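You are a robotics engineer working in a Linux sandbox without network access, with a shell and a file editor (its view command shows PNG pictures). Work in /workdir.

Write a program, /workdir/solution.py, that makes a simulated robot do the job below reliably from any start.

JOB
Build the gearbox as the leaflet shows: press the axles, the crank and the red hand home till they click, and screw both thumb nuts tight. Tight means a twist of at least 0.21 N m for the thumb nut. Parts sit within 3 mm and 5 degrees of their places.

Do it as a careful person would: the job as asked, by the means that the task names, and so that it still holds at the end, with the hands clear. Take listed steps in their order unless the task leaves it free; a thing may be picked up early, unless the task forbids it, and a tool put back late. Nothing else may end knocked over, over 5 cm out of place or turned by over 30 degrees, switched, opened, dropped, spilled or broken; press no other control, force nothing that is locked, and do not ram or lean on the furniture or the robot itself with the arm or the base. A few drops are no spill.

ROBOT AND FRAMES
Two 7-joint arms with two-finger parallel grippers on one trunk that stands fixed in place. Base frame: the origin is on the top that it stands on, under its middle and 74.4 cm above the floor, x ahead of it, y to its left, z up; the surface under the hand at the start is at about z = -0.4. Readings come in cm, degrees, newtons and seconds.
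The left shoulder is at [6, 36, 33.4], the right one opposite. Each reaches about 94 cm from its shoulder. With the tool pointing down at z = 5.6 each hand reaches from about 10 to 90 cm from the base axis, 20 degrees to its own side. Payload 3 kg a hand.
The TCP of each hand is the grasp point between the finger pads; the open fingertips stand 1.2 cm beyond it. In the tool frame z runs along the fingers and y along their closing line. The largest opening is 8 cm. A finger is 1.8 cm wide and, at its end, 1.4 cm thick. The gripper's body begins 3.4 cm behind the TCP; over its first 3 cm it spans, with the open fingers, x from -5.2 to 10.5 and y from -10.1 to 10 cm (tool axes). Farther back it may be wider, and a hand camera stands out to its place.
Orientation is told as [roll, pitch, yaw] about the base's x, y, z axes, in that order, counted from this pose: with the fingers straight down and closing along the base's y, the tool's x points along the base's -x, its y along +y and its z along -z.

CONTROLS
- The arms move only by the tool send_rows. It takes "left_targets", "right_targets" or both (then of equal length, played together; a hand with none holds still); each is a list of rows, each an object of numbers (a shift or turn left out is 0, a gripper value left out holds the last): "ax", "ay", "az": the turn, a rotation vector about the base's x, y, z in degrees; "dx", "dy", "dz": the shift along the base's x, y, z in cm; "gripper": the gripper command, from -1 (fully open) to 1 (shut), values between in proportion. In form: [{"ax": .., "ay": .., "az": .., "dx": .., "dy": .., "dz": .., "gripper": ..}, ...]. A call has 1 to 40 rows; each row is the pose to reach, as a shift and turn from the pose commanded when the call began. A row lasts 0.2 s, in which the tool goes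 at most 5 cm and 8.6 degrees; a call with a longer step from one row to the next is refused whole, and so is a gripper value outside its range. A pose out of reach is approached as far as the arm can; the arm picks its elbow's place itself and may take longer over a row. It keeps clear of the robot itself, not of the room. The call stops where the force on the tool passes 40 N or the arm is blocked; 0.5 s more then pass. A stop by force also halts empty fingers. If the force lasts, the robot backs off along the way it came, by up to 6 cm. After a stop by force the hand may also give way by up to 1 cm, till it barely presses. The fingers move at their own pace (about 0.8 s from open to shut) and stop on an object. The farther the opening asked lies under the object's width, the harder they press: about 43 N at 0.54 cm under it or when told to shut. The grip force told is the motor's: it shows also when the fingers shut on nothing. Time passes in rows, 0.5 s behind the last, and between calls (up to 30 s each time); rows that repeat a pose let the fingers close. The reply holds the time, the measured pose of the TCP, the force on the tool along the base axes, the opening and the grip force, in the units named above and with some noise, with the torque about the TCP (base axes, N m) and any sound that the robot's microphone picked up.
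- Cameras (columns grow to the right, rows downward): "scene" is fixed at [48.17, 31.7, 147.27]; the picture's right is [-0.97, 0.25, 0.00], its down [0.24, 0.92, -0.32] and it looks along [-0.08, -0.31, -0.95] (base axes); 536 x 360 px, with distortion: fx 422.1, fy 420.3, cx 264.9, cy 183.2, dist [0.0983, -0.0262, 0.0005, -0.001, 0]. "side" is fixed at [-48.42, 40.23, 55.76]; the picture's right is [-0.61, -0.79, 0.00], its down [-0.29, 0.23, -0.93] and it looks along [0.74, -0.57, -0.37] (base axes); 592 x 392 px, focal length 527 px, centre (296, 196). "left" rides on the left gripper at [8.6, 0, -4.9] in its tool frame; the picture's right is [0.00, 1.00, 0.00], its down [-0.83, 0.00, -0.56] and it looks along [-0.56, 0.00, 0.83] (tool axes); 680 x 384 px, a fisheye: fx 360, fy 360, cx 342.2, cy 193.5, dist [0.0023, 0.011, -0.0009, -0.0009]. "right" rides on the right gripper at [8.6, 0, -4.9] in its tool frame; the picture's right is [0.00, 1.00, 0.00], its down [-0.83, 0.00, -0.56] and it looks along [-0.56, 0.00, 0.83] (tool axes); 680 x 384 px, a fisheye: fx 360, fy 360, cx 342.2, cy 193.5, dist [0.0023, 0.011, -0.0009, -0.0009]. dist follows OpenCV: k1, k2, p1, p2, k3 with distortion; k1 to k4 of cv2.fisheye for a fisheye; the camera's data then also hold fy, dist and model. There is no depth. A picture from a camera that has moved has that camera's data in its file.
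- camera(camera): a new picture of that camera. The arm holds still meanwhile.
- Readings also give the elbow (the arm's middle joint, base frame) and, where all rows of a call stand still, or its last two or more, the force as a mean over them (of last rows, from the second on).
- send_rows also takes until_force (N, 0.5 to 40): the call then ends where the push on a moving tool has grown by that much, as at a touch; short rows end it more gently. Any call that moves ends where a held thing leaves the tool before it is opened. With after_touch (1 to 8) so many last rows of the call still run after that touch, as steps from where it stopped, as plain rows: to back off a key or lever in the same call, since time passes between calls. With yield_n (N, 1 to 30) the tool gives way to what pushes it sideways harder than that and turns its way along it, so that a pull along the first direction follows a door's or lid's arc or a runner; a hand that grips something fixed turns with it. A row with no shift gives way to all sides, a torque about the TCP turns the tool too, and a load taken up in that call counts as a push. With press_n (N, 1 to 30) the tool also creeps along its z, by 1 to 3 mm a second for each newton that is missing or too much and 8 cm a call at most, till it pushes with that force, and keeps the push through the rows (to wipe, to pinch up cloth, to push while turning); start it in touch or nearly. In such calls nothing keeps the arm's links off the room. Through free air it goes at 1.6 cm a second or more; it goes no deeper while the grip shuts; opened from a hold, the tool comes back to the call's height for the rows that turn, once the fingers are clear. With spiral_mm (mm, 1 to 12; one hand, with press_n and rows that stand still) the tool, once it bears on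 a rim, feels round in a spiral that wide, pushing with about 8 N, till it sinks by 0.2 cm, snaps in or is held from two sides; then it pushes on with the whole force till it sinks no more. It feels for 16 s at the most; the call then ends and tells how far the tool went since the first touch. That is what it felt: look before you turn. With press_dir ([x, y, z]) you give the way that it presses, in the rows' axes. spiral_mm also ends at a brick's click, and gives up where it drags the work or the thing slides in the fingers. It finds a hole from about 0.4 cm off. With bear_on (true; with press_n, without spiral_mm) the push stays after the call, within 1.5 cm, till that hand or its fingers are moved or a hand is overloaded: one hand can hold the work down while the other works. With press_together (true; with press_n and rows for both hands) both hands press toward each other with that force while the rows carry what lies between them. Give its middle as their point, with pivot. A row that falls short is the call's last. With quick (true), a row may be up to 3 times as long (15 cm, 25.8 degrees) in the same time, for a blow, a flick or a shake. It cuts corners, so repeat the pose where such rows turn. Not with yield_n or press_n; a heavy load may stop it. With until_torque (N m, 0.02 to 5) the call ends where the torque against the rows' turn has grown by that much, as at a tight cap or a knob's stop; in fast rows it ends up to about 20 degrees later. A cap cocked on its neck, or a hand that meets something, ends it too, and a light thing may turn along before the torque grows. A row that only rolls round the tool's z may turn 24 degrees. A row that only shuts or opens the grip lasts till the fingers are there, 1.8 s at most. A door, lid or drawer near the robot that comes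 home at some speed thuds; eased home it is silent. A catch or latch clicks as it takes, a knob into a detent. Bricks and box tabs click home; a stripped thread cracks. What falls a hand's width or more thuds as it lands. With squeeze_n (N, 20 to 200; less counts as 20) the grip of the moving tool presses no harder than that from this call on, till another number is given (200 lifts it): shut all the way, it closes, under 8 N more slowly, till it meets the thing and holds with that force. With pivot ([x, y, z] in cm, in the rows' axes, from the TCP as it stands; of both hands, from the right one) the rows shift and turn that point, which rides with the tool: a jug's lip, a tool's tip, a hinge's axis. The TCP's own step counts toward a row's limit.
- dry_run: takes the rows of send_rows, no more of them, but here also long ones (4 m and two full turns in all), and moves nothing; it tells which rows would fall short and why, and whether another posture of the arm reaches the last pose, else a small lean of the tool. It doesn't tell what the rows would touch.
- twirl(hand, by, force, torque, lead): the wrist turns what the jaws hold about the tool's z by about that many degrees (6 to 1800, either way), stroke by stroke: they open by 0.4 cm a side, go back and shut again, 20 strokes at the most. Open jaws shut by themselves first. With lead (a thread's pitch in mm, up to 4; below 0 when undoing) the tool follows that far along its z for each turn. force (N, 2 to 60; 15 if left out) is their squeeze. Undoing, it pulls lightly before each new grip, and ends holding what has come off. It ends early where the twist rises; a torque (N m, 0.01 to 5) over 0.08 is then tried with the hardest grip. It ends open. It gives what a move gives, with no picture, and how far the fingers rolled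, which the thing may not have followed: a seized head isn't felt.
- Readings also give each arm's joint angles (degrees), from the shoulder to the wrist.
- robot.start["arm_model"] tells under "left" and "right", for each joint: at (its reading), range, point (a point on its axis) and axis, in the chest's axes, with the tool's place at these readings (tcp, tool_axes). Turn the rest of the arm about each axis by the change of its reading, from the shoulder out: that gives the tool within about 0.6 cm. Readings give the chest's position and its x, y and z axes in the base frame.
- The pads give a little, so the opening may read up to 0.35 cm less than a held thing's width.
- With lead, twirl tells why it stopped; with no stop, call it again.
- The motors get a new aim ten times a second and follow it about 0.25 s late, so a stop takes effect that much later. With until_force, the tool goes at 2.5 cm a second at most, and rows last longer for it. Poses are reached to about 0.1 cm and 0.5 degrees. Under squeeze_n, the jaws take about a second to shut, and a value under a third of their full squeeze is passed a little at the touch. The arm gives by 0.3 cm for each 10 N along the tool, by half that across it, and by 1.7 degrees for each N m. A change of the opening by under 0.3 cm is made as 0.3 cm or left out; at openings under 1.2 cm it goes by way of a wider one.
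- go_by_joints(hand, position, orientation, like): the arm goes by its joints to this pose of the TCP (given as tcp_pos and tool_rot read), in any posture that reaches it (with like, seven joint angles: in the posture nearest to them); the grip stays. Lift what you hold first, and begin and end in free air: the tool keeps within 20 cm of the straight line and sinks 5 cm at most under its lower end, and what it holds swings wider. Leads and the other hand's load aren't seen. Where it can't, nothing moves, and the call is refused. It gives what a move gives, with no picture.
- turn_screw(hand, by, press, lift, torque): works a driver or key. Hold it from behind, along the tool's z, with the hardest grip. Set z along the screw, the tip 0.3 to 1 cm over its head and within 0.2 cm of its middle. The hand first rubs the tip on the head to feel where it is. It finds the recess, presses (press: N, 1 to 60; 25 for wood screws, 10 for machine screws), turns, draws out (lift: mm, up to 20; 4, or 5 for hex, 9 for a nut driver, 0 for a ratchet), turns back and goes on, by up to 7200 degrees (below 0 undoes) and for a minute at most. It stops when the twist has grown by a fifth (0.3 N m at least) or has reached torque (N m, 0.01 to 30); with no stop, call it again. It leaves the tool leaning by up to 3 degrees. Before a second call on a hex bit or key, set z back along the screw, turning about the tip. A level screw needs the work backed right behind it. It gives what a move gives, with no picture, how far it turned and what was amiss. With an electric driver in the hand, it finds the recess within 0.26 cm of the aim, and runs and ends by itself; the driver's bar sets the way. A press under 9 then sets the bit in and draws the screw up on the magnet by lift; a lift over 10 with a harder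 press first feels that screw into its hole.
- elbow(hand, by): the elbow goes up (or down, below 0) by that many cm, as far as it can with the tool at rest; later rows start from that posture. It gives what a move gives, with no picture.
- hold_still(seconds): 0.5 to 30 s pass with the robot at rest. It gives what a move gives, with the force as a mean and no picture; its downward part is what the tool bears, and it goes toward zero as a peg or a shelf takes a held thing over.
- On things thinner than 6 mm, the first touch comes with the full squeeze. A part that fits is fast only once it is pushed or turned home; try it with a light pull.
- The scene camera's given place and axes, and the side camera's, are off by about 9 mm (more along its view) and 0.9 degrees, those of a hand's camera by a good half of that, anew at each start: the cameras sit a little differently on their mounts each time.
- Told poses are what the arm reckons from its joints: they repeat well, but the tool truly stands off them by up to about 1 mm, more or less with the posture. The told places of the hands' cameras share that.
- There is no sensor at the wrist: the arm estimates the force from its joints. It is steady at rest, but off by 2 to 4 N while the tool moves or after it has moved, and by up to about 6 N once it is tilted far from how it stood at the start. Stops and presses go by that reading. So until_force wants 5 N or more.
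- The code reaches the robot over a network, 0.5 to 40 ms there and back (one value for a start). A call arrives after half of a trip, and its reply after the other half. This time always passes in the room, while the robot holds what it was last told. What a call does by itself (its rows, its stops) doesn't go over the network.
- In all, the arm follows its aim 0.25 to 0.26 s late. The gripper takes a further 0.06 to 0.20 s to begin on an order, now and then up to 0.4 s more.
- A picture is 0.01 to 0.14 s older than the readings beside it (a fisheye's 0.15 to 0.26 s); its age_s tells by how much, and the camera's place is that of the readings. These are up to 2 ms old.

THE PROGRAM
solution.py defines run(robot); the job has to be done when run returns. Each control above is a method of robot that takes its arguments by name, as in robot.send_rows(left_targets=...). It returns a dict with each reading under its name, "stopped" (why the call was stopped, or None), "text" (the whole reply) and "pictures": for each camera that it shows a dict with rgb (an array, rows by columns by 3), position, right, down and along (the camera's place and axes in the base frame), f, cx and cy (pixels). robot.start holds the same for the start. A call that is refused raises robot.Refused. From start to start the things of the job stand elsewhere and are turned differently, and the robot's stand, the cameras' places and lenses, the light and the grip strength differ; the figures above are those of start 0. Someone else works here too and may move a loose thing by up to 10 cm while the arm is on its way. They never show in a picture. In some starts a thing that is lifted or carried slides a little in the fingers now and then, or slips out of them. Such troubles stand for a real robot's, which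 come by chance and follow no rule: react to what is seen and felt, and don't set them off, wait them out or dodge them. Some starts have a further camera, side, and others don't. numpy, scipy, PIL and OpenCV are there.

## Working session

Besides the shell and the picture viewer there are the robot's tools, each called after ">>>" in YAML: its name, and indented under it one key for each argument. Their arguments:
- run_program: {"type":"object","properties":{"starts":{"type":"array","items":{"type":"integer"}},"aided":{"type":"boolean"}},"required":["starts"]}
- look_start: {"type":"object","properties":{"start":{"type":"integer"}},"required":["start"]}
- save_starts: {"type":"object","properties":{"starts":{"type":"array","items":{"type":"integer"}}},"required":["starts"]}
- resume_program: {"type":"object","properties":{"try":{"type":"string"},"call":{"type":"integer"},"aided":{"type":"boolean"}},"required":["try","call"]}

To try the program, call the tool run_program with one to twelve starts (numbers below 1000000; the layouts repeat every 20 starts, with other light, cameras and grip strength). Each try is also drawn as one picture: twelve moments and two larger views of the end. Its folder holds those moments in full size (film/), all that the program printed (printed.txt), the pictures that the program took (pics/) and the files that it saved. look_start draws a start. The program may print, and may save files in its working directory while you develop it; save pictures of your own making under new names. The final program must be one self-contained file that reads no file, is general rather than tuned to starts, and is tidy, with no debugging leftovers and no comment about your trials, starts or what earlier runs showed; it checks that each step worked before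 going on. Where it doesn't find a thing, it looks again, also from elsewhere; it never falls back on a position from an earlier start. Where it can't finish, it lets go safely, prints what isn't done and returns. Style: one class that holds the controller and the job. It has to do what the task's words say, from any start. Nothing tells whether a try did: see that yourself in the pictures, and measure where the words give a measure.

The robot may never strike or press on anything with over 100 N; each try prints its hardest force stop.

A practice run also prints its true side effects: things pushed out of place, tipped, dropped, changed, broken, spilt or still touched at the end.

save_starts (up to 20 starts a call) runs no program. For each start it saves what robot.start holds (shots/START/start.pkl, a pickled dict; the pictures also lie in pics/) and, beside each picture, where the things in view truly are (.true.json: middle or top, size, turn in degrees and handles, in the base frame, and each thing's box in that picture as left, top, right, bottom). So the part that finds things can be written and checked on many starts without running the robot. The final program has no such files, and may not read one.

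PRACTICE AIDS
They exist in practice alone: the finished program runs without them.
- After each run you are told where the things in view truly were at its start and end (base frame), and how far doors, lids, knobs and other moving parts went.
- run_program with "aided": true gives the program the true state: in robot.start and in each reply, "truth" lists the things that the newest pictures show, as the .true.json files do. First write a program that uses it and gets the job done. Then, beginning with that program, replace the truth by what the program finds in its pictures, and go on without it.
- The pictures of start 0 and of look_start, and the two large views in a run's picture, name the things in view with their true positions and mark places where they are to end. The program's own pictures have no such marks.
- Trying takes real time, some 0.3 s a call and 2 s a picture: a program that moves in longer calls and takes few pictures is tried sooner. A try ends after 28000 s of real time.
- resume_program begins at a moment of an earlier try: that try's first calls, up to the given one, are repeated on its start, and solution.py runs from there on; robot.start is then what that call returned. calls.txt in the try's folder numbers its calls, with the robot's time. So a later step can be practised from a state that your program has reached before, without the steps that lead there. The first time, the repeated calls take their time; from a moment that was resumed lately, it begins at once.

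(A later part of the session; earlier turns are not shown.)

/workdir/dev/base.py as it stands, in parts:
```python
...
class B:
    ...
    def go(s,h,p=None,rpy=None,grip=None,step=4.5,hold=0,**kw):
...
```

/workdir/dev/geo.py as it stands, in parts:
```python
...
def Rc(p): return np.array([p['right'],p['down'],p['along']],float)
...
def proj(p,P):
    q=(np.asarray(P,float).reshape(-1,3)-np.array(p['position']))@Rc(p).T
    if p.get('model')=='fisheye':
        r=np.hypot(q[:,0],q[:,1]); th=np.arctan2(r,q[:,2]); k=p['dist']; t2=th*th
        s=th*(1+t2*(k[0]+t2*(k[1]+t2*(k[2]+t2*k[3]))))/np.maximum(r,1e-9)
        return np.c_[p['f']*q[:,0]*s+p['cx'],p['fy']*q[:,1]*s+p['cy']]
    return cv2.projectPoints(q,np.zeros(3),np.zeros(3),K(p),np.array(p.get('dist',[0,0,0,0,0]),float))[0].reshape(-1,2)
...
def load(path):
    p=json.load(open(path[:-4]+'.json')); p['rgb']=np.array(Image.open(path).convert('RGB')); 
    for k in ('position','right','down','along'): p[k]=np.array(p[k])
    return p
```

View /workdir/v/a.png

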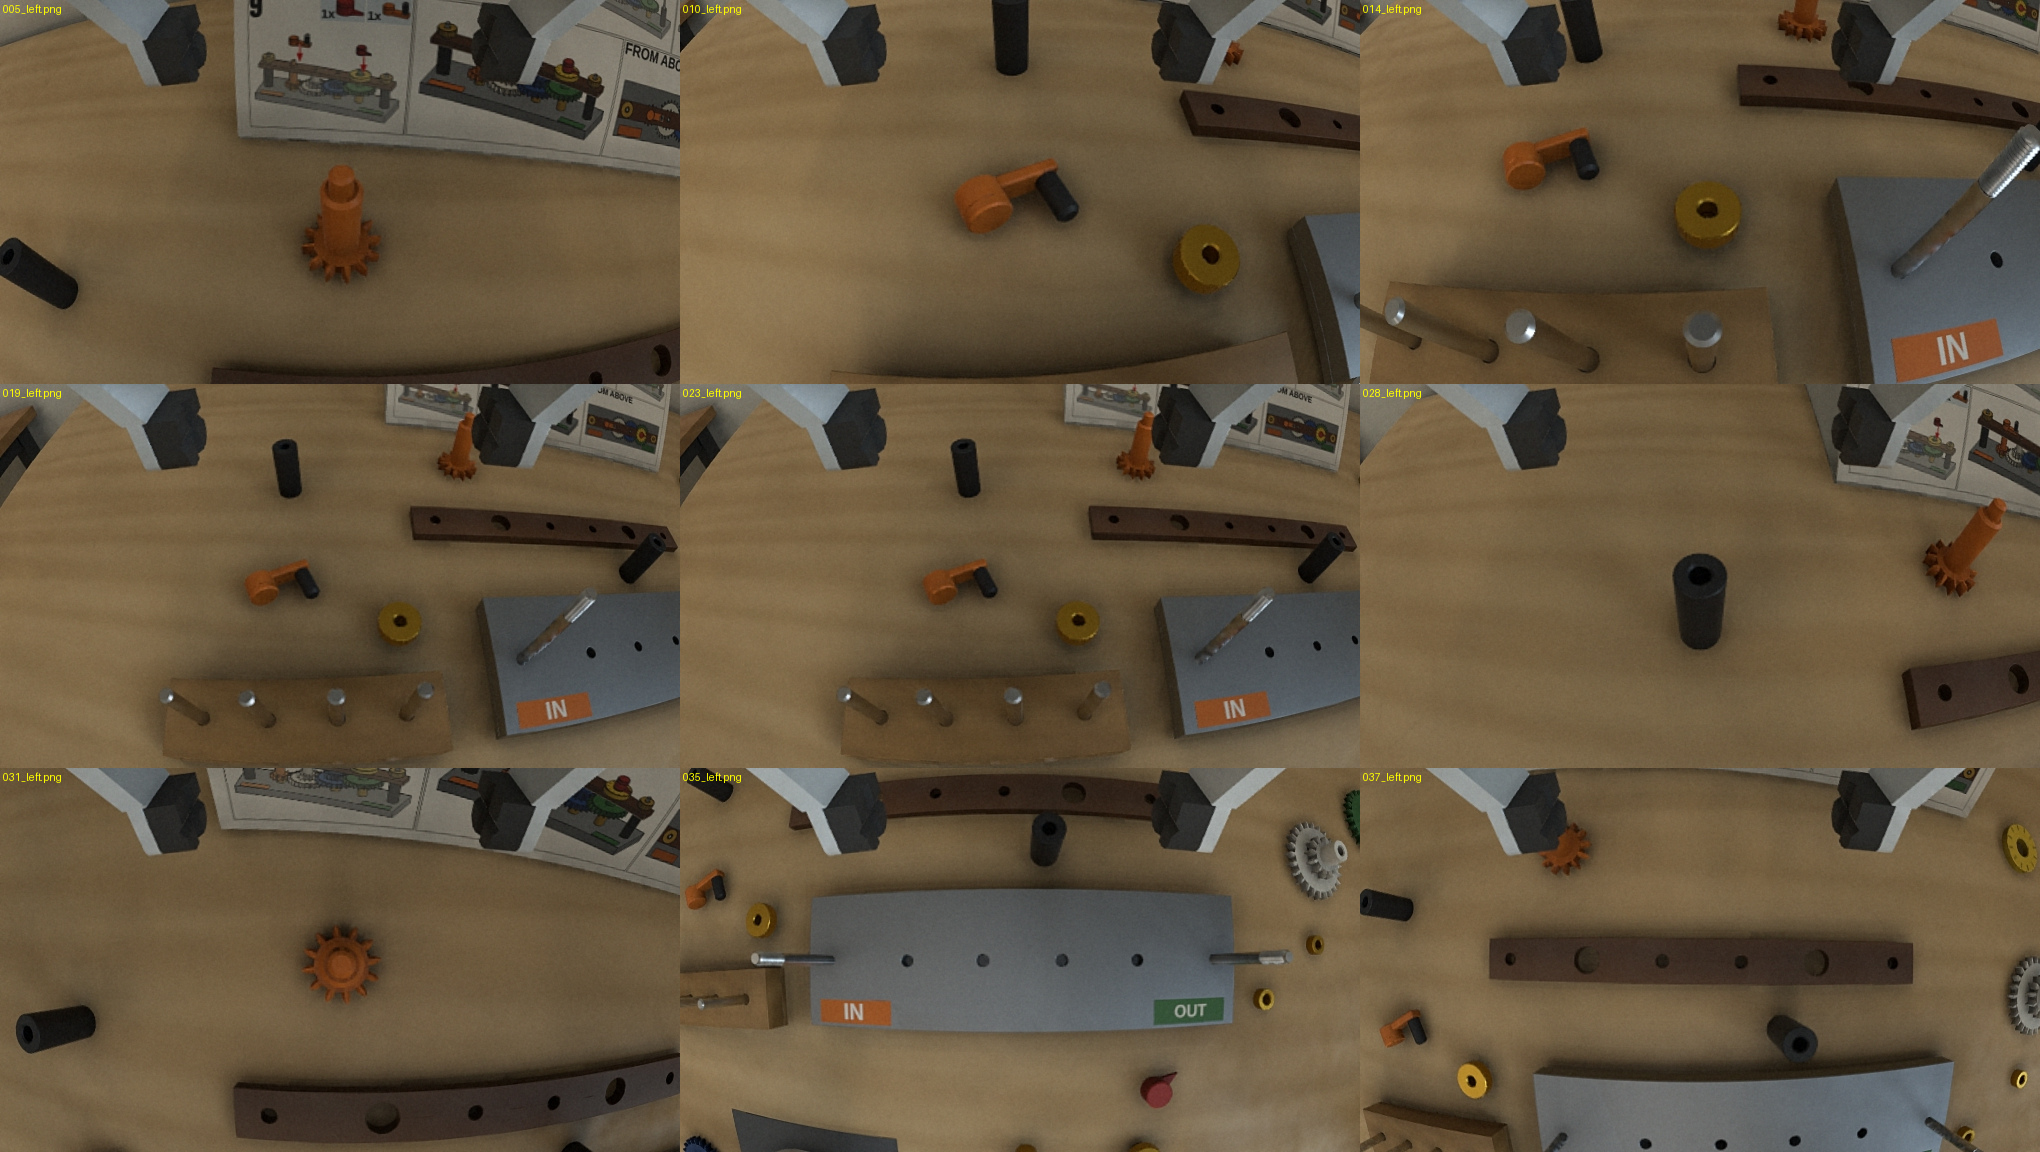

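View /workdir/v/b.png

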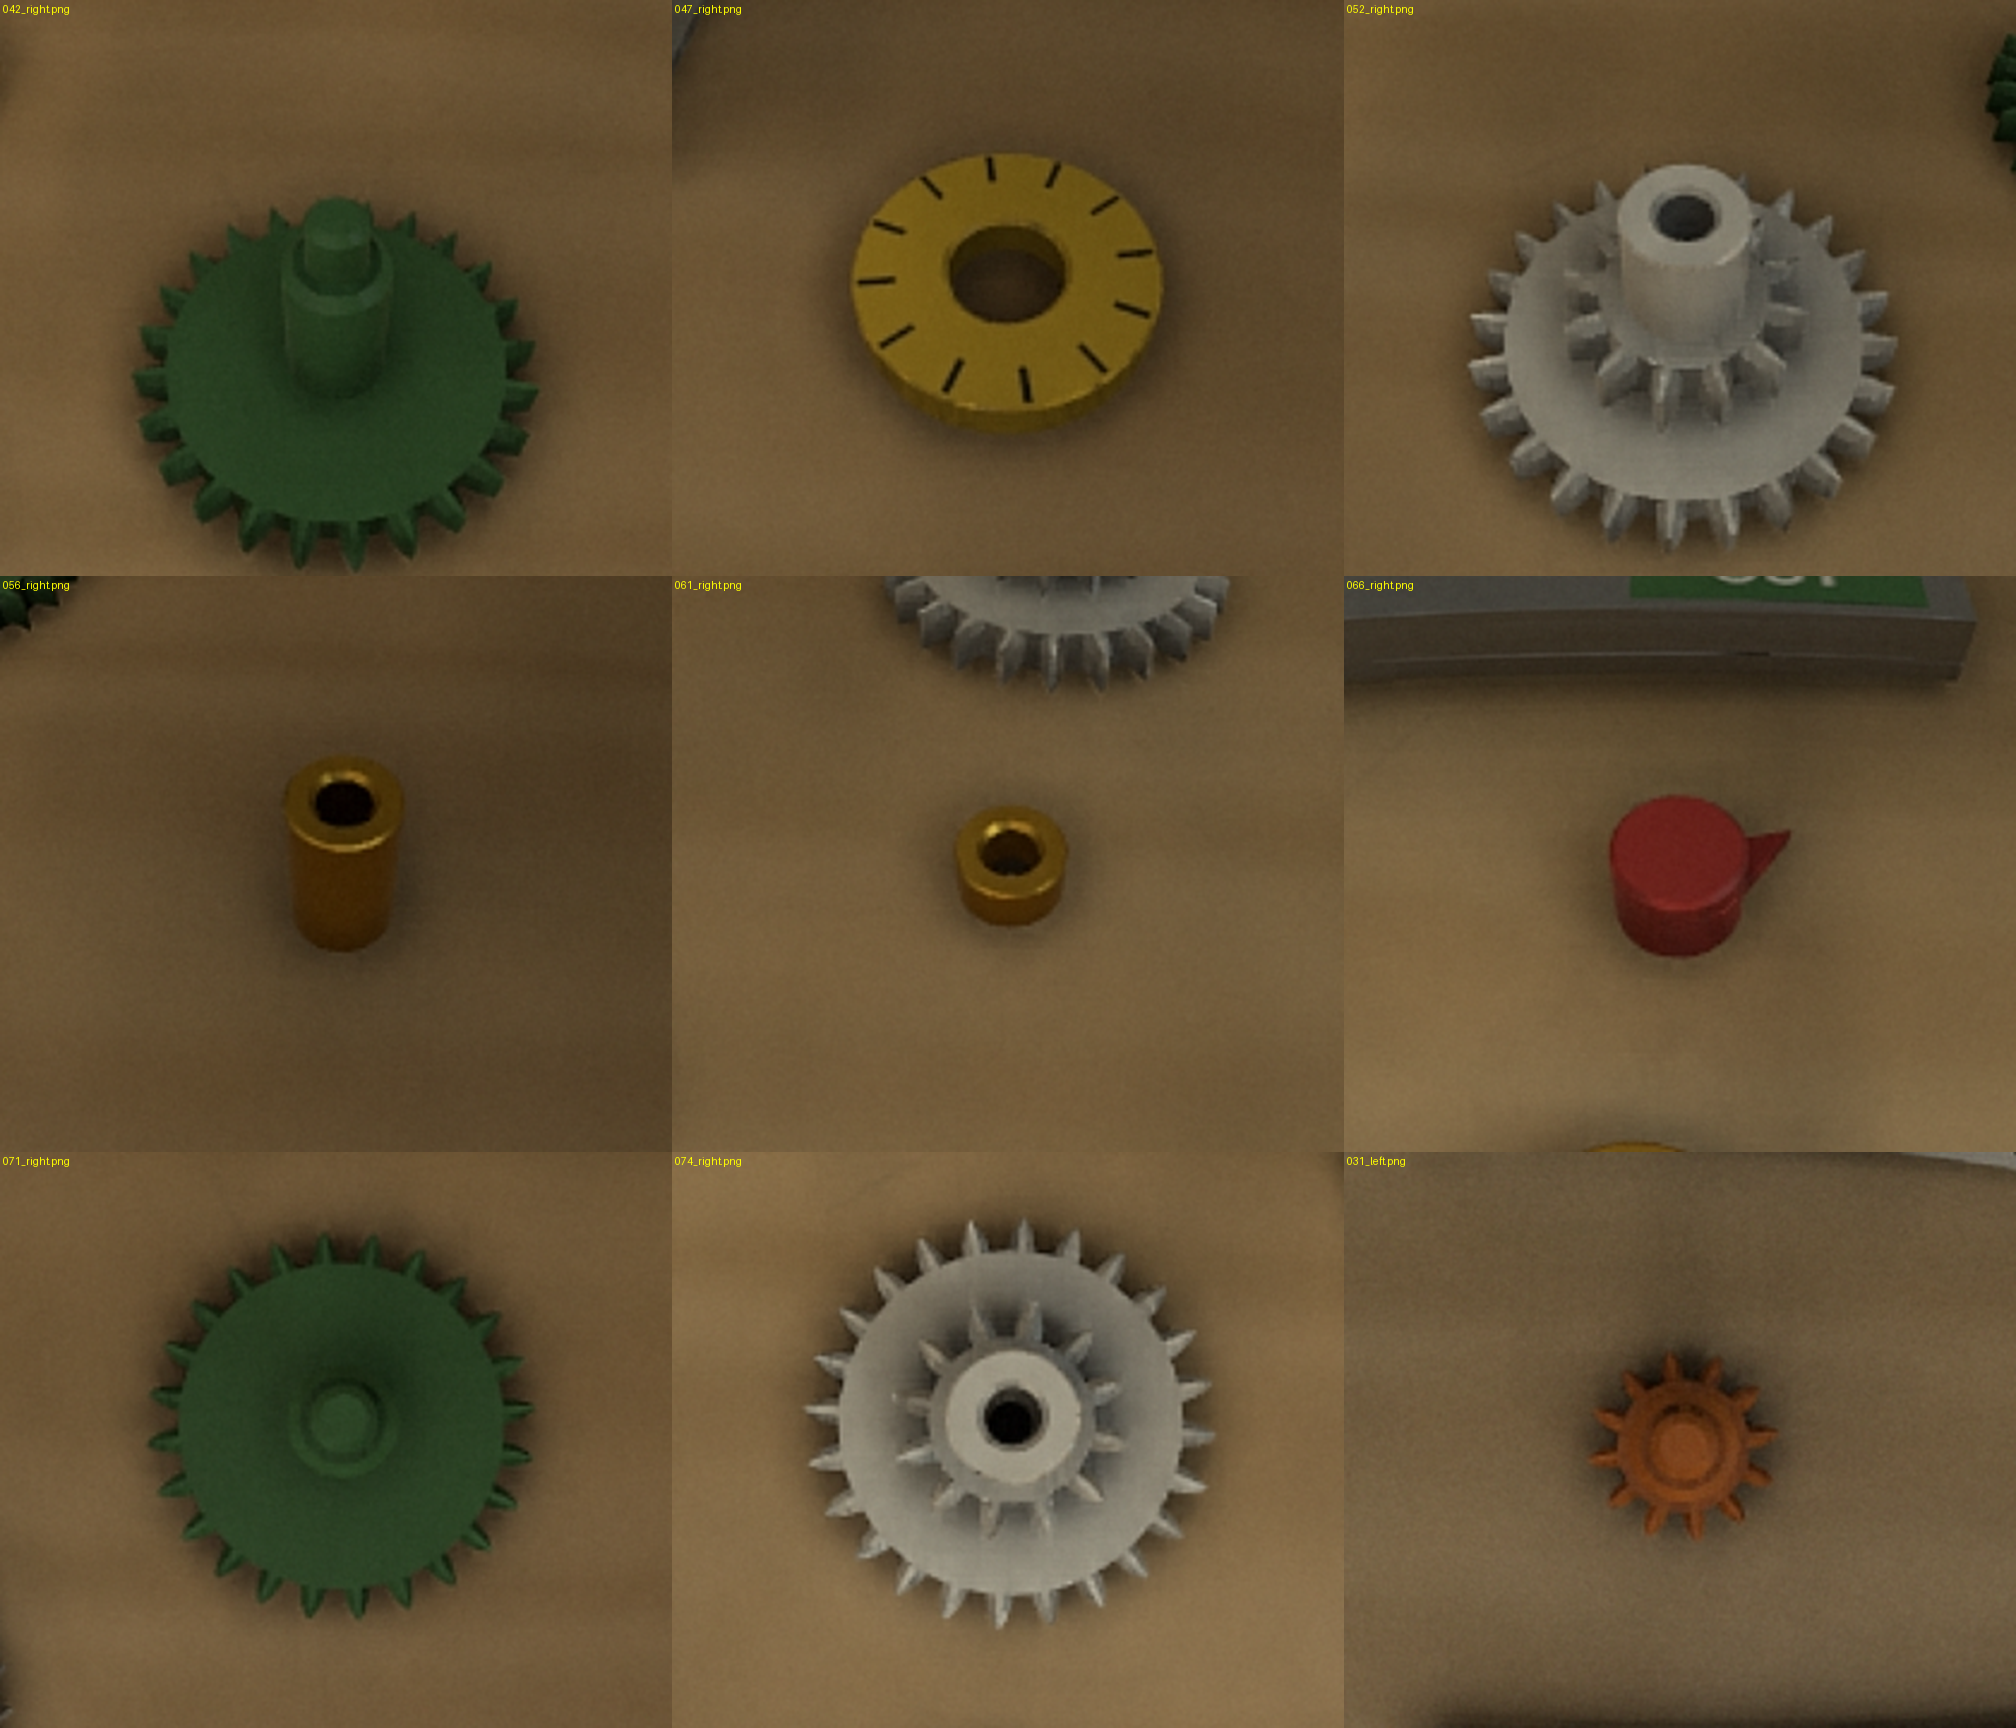

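```bash
cd /workdir; cat dev/base.py > solution.py; cat >> solution.py <<'E'
import time
def run(robot):
    b=B(robot)
    h='left'
    b.go('right',[40,-50,30])
    b.go(h,[50,36,20])
    def dry(way):
        rows=[dict(dx=float(p[0]-b.p[h][0]),dy=float(p[1]-b.p[h][1]),dz=float(p[2]-b.p[h][2]),az=float(y)) for p,y in way]
        return robot.dry_run(left_targets=rows)
    t=time.time()
    r=dry([([50,36,20],-90),([50,36,20],-180),([28,36,20],-180),([28,36,2],-180)]); print(r, time.time()-t)
    r=dry([([28,36,20],0),([28,36,2],0)]); print(r, time.time()-t)
    r=dry([([90,36,20],0),([90,36,2],0)]); print(r, time.time()-t)
    out=[]
    for z in (2,10,18):
      for yaw in (-200,-180,-150,-120,-90,-60,-30,0,30,60,90,115):
        r=dry([([50,36,z],yaw/2),([50,36,z],yaw),([16,36,z],yaw)])
        print(z,yaw,r['text'][:260].replace('\n',' '),round(time.time()-t,1))
    for z in (2,10,18,30):
        r=dry([([50,36,z],0),([100,36,z],0)])
        print(z,r['text'][:260].replace('\n',' '),round(time.time()-t,1))
E
python3 - <<'E'
import sys; sys.path.insert(0,'dev')
from geo import *
import glob
# crank crops: look for orange blobs away from pinion/base/leaflet
W=Image.new('RGB',(1900,1000)); n=0
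P={0:('right',638,100),2:('scene',353,254),3:('scene',110,150),4:('scene',133,193),5:('scene',198,34),6:('scene',385,237),7:('scene',213,69),8:('scene',176,33),10:('scene',52,133),12:('scene',191,149),13:('scene',183,87),14:('scene',280,96),16:('scene',77,203),17:('scene',141,109),18:('scene',173,190)}
for s,(c,u,v) in P.items():
    im=Image.open(f'shots/{s}/pics/000_{c}.png').crop((u-22,v-22,u+22,v+22)).resize((308,308),Image.BICUBIC)
    W.paste(im,((n%6)*312,(n//6)*312)); n+=1
W.crop((0,0,1872,936)).resize((1248,624)).save('v/a.png')
E
```

```text
(no output)
```

>>> run_program:
  starts: [3]
  aided: true

```text
start 3: the program ran to its end; ended at 4 s after 45 calls; force stops 0; side effects: none; picture: runs/005_start3/film.png
truly, at the start (base frame, cm): gearbox base middle [30.6, 15.5, 5.4], turned -90.0 degrees; short brass collar middle [27.1, -5.3, 0.5], turned 91.0 degrees; short brass collar middle [31.8, -12.1, 0.5], turned -19.0 degrees; medium brass collar middle [15.0, 15.3, 1.0], turned 174.0 degrees; tall brass collar middle [35.9, -34.9, 1.6], turned -66.0 degrees; input pinion middle [52.6, 29.9, 3.4], turned -142.0 degrees; double gear middle [40.0, -13.2, 2.1], turned 19.0 degrees; double gear middle [7.1, 52.0, 1.6], turned -153.0 degrees; output gear middle [46.1, -24.4, 2.6], turned 13.0 degrees; pillar sleeve middle [48.9, 46.9, 2.6], turned 0.0 degrees; pillar sleeve middle [38.9, 13.7, 2.6], turned -69.0 degrees; wooden bridge middle [43.9, 19.5, 0.5], turned -91.0 degrees; scale ring middle [54.8, -12.8, 0.4], turned 128.0 degrees; steel axle middle [27.1, 50.5, 4.3], turned -177.0 degrees; steel axle middle [27.2, 46.5, 4.3], turned -177.0 degrees; steel axle middle [27.4, 42.5, 4.3], turned -177.0 degrees
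truly, at the end (base frame, cm): gearbox base middle [30.6, 15.5, 5.4], turned -90.0 degrees; short brass collar middle [27.1, -5.3, 0.5], turned 91.0 degrees; short brass collar middle [31.8, -12.1, 0.5], turned -19.0 degrees; medium brass collar middle [15.0, 15.3, 1.0], turned 174.0 degrees; tall brass collar middle [35.9, -34.9, 1.6], turned -66.0 degrees; input pinion middle [52.6, 29.9, 3.4], turned -142.0 degrees; double gear middle [40.0, -13.2, 2.1], turned 19.0 degrees; double gear middle [7.1, 52.0, 1.6], turned -153.0 degrees; output gear middle [46.1, -24.4, 2.6], turned 13.0 degrees; pillar sleeve middle [48.9, 46.9, 2.6], turned 0.0 degrees; pillar sleeve middle [38.9, 13.7, 2.6], turned -69.0 degrees; wooden bridge middle [43.9, 19.5, 0.5], turned -91.0 degrees; scale ring middle [54.8, -12.8, 0.4], turned 128.0 degrees; steel axle middle [27.1, 50.5, 4.3], turned -177.0 degrees; steel axle middle [27.2, 46.5, 4.3], turned -177.0 degrees; steel axle middle [27.4, 42.5, 4.3], turned -177.0 degrees
w 3: the arm would meet the robot's body; short by 16.7 cm and 0.0 degrees; no clear posture reaches the last pose from here) 9.6
18 -150 left hand would fall short: row 3 (row 3: the arm would meet the robot's body; short by 16.7 cm and 0.0 degrees; no clear posture reaches the last pose from here) 10.0
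18 -120 left hand would fall short: row 3 (row 3: the arm would meet the robot's body; short by 16.7 cm and 0.0 degrees; no clear posture reaches the last pose from here) 10.4
18 -90 left hand would fall short: row 3 (row 3: the arm would meet the robot's body; short by 16.7 cm and 0.0 degrees; no clear posture reaches the last pose from here) 10.6
18 -60 left hand would fall short: row 3 (row 3: the arm would meet the robot's body; short by 16.7 cm and 0.0 degrees; no clear posture reaches the last pose from here) 10.9
18 -30 left hand would fall short: row 3 (row 3: the arm would meet the robot's body; short by 16.9 cm and 0.0 degrees; no clear posture reaches the last pose from here) 11.1
18 0 left hand would fall short: row 3 (row 3: the arm would meet the robot's body; short by 16.5 cm and 0.0 degrees; no clear posture reaches the last pose from here) 11.3
18 30 left hand would fall short: row 3 (row 3: the arm would meet the robot's body; short by 16.5 cm and 0.0 degrees; no clear posture reaches the last pose from here) 11.5
18 60 left hand would fall short: row 3 (row 3: the arm would meet the robot's body; short by 16.5 cm and 0.0 degrees; no clear posture reaches the last pose from here) 11.7
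18 90 left hand would fall short: row 3 (row 3: the arm would meet the robot's body; short by 16.5 cm and 0.0 degrees; no clear posture reaches the last pose from here) 12.0
18 115 left hand would fall short: row 3 (row 3: the arm would meet the robot's body; short by 16.5 cm and 0.0 degrees; no clear posture reaches the last pose from here) 12.3
2 left hand would fall short: row 2 (row 2: the arm is stretched; short by 14.0 cm and 0.0 degrees; no clear posture reaches the last pose from here) 12.6
10 left hand would fall short: row 2 (row 2: the arm is stretched; short by 13.2 cm and 0.0 degrees; no clear posture reaches the last pose from here) 12.9
18 left hand would fall short: row 2 (row 2: the arm is stretched; short by 13.4 cm and 0.0 degrees; no clear posture reaches the last pose from here) 13.2
30 left hand would fall short: row 2 (row 2: the arm is stretched; short by 15.3 cm and 0.0 degrees; no clear posture reaches the last pose from here) 13.4
```

View /workdir/v/a.png

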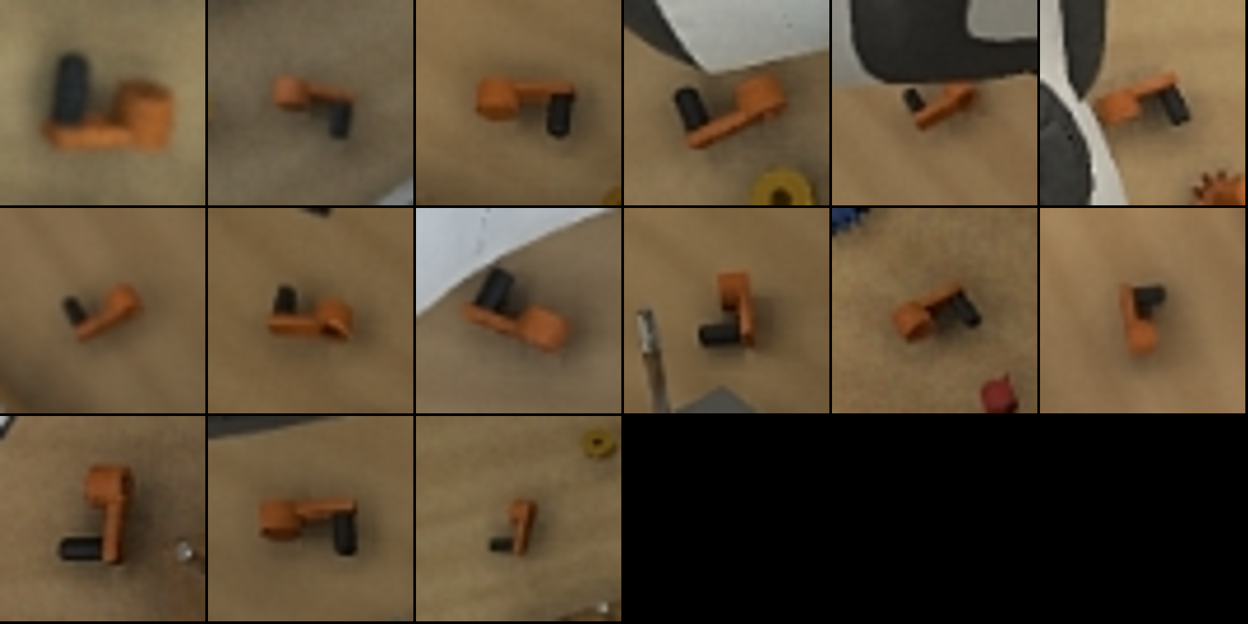

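```bash
cd /workdir; head -3 runs/005_start3/printed.txt | sed "s/'truth': \[.*\], 'pictures/pictures/" | cut -c1-900; sed -n 4,28p runs/005_start3/printed.txt | sed 's/left hand would fall short//; s/the arm would meet//; s/reaches the last pose//' | cut -c1-200; python3 - <<'E'
import json,glob,numpy as np
for s in range(20):
    if s==9: continue
    T=json.load(open(f'shots/{s}/pics/000_scene.true.json'))['things']
    b=T[0]; u=np.array([np.cos(np.radians(b['yaw'])),np.sin(np.radians(b['yaw']))])
    def rr(p): return tuple(int(round(np.hypot(p[0]-6,p[1]-y))) for y in (36,-36))
    print(s,'base',[rr(np.array(b['centre'][:2])+u*k) for k in (-14.7,-8.1,0,8.1,14.7)],'hard:',[(t['name'][:9],rr(t['centre'])) for t in T[1:] if min(rr(t['centre']))<28 and max(rr(t['centre']))>78])
E
```

```text
{'stopped': None, 'text': "left hand would fall short: row 3, 4 (row 3: the arm would meet the robot's body; short by 3.7 cm and 0.0 degrees; another posture of the arm reaches the last pose)", 'left hand would fall short': "row 3, 4 (row 3: the arm would meet the robot's body; short by 3.7 cm and 0.0 degrees; another posture of the arm reaches the last pose)", pictures': {}} 0.47987985610961914
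{'stopped': None, 'text': "left hand would fall short: row 1, 2 (row 1: the arm would meet the robot's body; short by 3.9 cm and 0.0 degrees; another posture of the arm reaches the last pose)", 'left hand would fall short': "row 1, 2 (row 1: the arm would meet the robot's body; short by 3.9 cm and 0.0 degrees; another posture of the arm reaches the last pose)", pictures': {}} 0.6582472324371338
{'stopped': None, 'text': 'left hand would fall short: row 1, 2 (row 1: the arm is stretched; short by 3.6 cm and 0.0 degrees; no clear posture reaches the last pose from here)', 'left hand would fall short': 'row 1, 2 (row 1: the arm is stretched; short by 3.6 cm and 0.0 degrees; no clear posture reaches the last pose from here)', pictures': {}} 0.9341309070587158
2 -200 : row 3 (row 3:  the robot's body; short by 5.8 cm and 0.0 degrees; no clear posture  from here) 1.5
2 -180 : row 3 (row 3:  the robot's body; short by 5.5 cm and 0.0 degrees; no clear posture  from here) 2.0
2 -150 : row 3 (row 3:  the robot's body; short by 5.6 cm and 0.0 degrees; no clear posture  from here) 2.4
2 -120 : row 3 (row 3:  the robot's body; short by 8.8 cm and 0.0 degrees; no clear posture  from here) 2.8
2 -90 : row 3 (row 3:  the robot's body; short by 10.6 cm and 0.0 degrees; no clear posture  from here) 3.1
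2 -60 : row 3 (row 3:  the robot's body; short by 9.3 cm and 0.0 degrees; no clear posture  from here) 3.4
2 -30 : row 3 (row 3:  the robot's body; short by 9.0 cm and 0.0 degrees; no clear posture  from here) 3.7
2 0 : row 3 (row 3: joint 4, 6 at its end (1 is at the shoulder); short by 11.2 cm and 1.0 degrees; no clear posture  from here) 4.0
2 30 : row 3 (row 3:  the robot's body; short by 9.6 cm and 0.0 degrees; no clear posture  from here) 4.2
2 60 : row 3 (row 3: joint 4, 6 at its end (1 is at the shoulder); short by 11.2 cm and 1.0 degrees; no clear posture  from here) 4.5
2 90 : row 3 (row 3: joint 4, 6 at its end (1 is at the shoulder); short by 11.2 cm and 1.0 degrees; no clear posture  from here) 4.8
2 115 : row 3 (row 3: joint 4, 6 at its end (1 is at the shoulder); short by 11.2 cm and 0.0 degrees; no clear posture  from here) 5.2
10 -200 : row 3 (row 3:  the robot's body; short by 18.3 cm and 0.0 degrees; no clear posture  from here) 5.6
10 -180 : row 3 (row 3: joint 4, 7 at its end (1 is at the shoulder); short by 18.4 cm and 0.0 degrees; no clear posture  from here) 6.1
10 -150 : row 3 (row 3: joint 4 at its end (1 is at the shoulder); short by 15.8 cm and 0.0 degrees; no clear posture  from here) 6.5
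10 -120 : row 3 (row 3: joint 4 at its end (1 is at the shoulder); short by 15.8 cm and 0.0 degrees; no clear posture  from here) 6.8
10 -90 : row 3 (row 3: joint 4 at its end (1 is at the shoulder); short by 15.8 cm and 0.0 degrees; no clear posture  from here) 7.1
10 -60 : row 3 (row 3: joint 4 at its end (1 is at the shoulder); short by 15.8 cm and 0.0 degrees; no clear posture  from here) 7.3
10 -30 : row 3 (row 3: joint 4 at its end (1 is at the shoulder); short by 15.8 cm and 0.0 degrees; no clear posture  from here) 7.5
10 0 : row 3 (row 3: joint 4 at its end (1 is at the shoulder); short by 15.8 cm and 0.0 degrees; no clear posture  from here) 7.7
10 30 : row 3 (row 3: joint 4 at its end (1 is at the shoulder); short by 15.8 cm and 0.0 degrees; no clear posture  from here) 7.9
10 60 : row 3 (row 3: joint 4 at its end (1 is at the shoulder); short by 15.8 cm and 0.0 degrees; no clear posture  from here) 8.2
10 90 : row 3 (row 3: joint 4 at its end (1 is at the shoulder); short by 15.8 cm and 0.0 degrees; no clear posture  from here) 8.5
10 115 : row 3 (row 3: joint 4 at its end (1 is at the shoulder); short by 15.8 cm and 0.0 degrees; no clear posture  from here) 8.8
18 -200 : row 3 (row 3:  the robot's body; short by 16.7 cm and 0.0 degrees; no clear posture  from here) 9.2
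0 base [(44, 38), (50, 32), (58, 26), (66, 22), (72, 20)] hard: [('short bra', (87, 15)), ('tall bras', (87, 21))]
1 base [(25, 86), (23, 80), (22, 72), (24, 64), (27, 58)] hard: []
2 base [(59, 32), (64, 26), (70, 21), (77, 18), (83, 18)] hard: []
3 base [(25, 71), (28, 64), (32, 57), (38, 50), (43, 44)] hard: [('double ge', (16, 88)), ('steel axl', (26, 89)), ('steel axl', (24, 85)), ('steel axl', (22, 81))]
4 base [(39, 44), (35, 50), (30, 58), (28, 66), (28, 73)] hard: [('double ge', (25, 88))]
5 base [(28, 77), (28, 71), (30, 63), (34, 55), (38, 49)] hard: [('steel axl', (27, 98)), ('steel axl', (25, 95))]
6 base [(23, 64), (24, 58), (27, 50), (33, 42), (37, 36)] hard: [('steel axl', (27, 87)), ('steel axl', (24, 84)), ('steel axl', (22, 80))]
7 base [(21, 75), (23, 69), (28, 62), (33, 55), (39, 50)] hard: [('double ge', (13, 84)), ('steel axl', (27, 93)), ('steel axl', (25, 89)), ('steel axl', (23, 85))]
8 base [(24, 77), (24, 71), (28, 64), (33, 57), (38, 51)] hard: [('input pin', (19, 91)), ('steel axl', (27, 87))]
10 base [(26, 63), (31, 58), (37, 51), (44, 45), (50, 41)] hard: [('steel axl', (23, 86)), ('steel axl', (23, 82)), ('steel axl', (23, 79))]
11 base [(30, 71), (28, 65), (27, 57), (29, 49), (32, 43)] hard: [('double ge', (19, 79))]
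12 base [(27, 80), (27, 73), (28, 66), (32, 58), (36, 52)] hard: [('input pin', (13, 85))]
13 base [(47, 31), (41, 37), (33, 44), (25, 51), (19, 57)] hard: [('steel axl', (25, 88)), ('steel axl', (23, 84)), ('steel axl', (22, 81))]
14 base [(23, 54), (28, 47), (35, 39), (43, 31), (49, 25)] hard: [('double ge', (80, 24)), ('pillar sl', (17, 83))]
15 base [(21, 67), (24, 61), (30, 53), (37, 46), (42, 40)] hard: [('double ge', (25, 95)), ('steel axl', (19, 84)), ('steel axl', (18, 80))]
16 base [(32, 57), (36, 51), (42, 44), (49, 37), (54, 32)] hard: []
17 base [(25, 66), (29, 60), (35, 52), (41, 45), (47, 40)] hard: [('steel axl', (19, 84)), ('steel axl', (17, 81))]
18 base [(38, 46), (44, 40), (51, 34), (59, 29), (65, 25)] hard: [('medium br', (92, 23))]
19 base [(52, 34), (47, 40), (41, 47), (36, 55), (32, 61)] hard: [('short bra', (82, 20)), ('steel axl', (23, 79))]
```

```bash
cd /workdir; python3 - <<'E'
import sys; sys.path.insert(0,'dev')
from geo import *
from PIL import ImageDraw
W=Image.new('RGB',(1800,1200)); n=0
for s,c in [(0,'side'),(2,'scene'),(6,'scene'),(14,'scene'),(15,'scene'),(11,'scene'),(2,'side'),(1,'side'),(3,'side'),(15,'side'),(7,'side'),(12,'side')]:
    p=load(f'shots/{s}/pics/000_{c}.png')
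    u,v=proj(p,[0,0,12])[0]
    im=Image.fromarray(np.clip(p['rgb']*1.5,0,255).astype('uint8')).crop((int(u)-75,int(v)-66,int(u)+75,int(v)+67)).resize((450,399),Image.BICUBIC)
    d=ImageDraw.Draw(im)
    def L(P,col): q=(proj(p,P)-[int(u)-75,int(v)-66])*3; d.line([tuple(x) for x in q],fill=col)
    L([[0,0,z] for z in range(0,60,5)],'red')
    for z in (0,10,20): L([[6*np.cos(a),6*np.sin(a),z] for a in np.linspace(0,6.3,30)]+[[15,0,z]],'yellow')
    W.paste(im,((n%4)*450,(n//4)*400)); n+=1
W.save('v/a.png')
E
```

```text
(no output)
```

View /workdir/v/a.png

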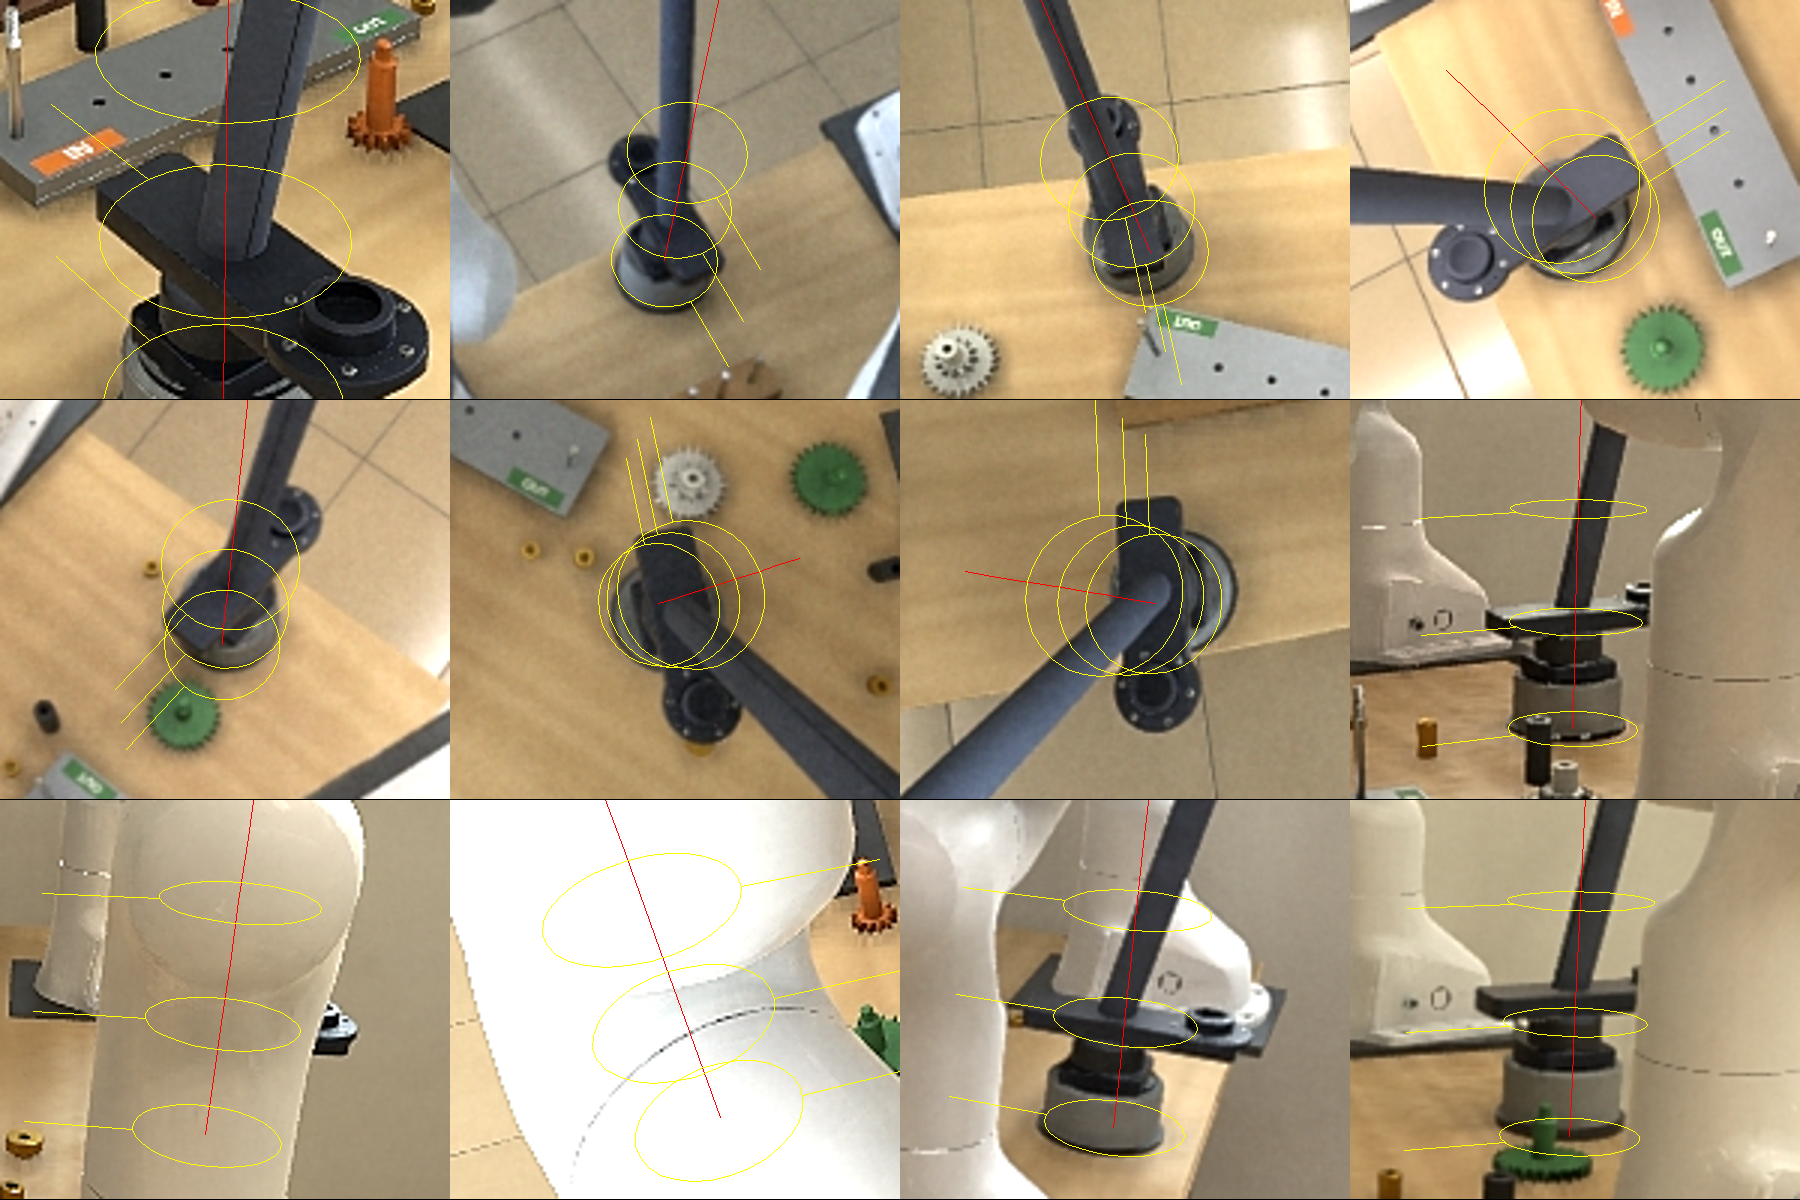

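```bash
cd /workdir; python3 - <<'E'
import sys; sys.path.insert(0,'dev')
from geo import *
from PIL import ImageDraw
sc=1.6
xs=np.arange(110,-50,-1/sc); ys=np.arange(120,-120,-1/sc)
X,Y=np.meshgrid(xs,ys,indexing='ij')
W=Image.new('RGB',(len(ys)*5,len(xs)*4)); n=0
for s in range(20):
    if s==9: continue
    p=load(f'shots/{s}/pics/000_scene.png')
    P=np.c_[X.ravel(),Y.ravel(),0*X.ravel()]
    uv=proj(p,P); q=(P-p['position'])@Rc(p).T; uv[np.hypot(q[:,0],q[:,1])>1.6*q[:,2]]=-1
    uv=uv.reshape(*X.shape,2).astype('float32')
    im=Image.fromarray(np.clip(cv2.remap(p['rgb'],uv[...,0],uv[...,1],cv2.INTER_LINEAR)*1.4,0,255).astype('uint8'))
    d=ImageDraw.Draw(im); d.text((3,3),str(s),fill='yellow')
    for y in (36,-36):
        for r in (30,):
            d.ellipse([(120-y-r)*sc,(110-6-r)*sc,(120-y+r)*sc,(110-6+r)*sc],outline='red')
    W.paste(im,((n%5)*len(ys),(n//5)*len(xs))); n+=1
W.save('v/a.png')
E
```

```text
(no output)
```

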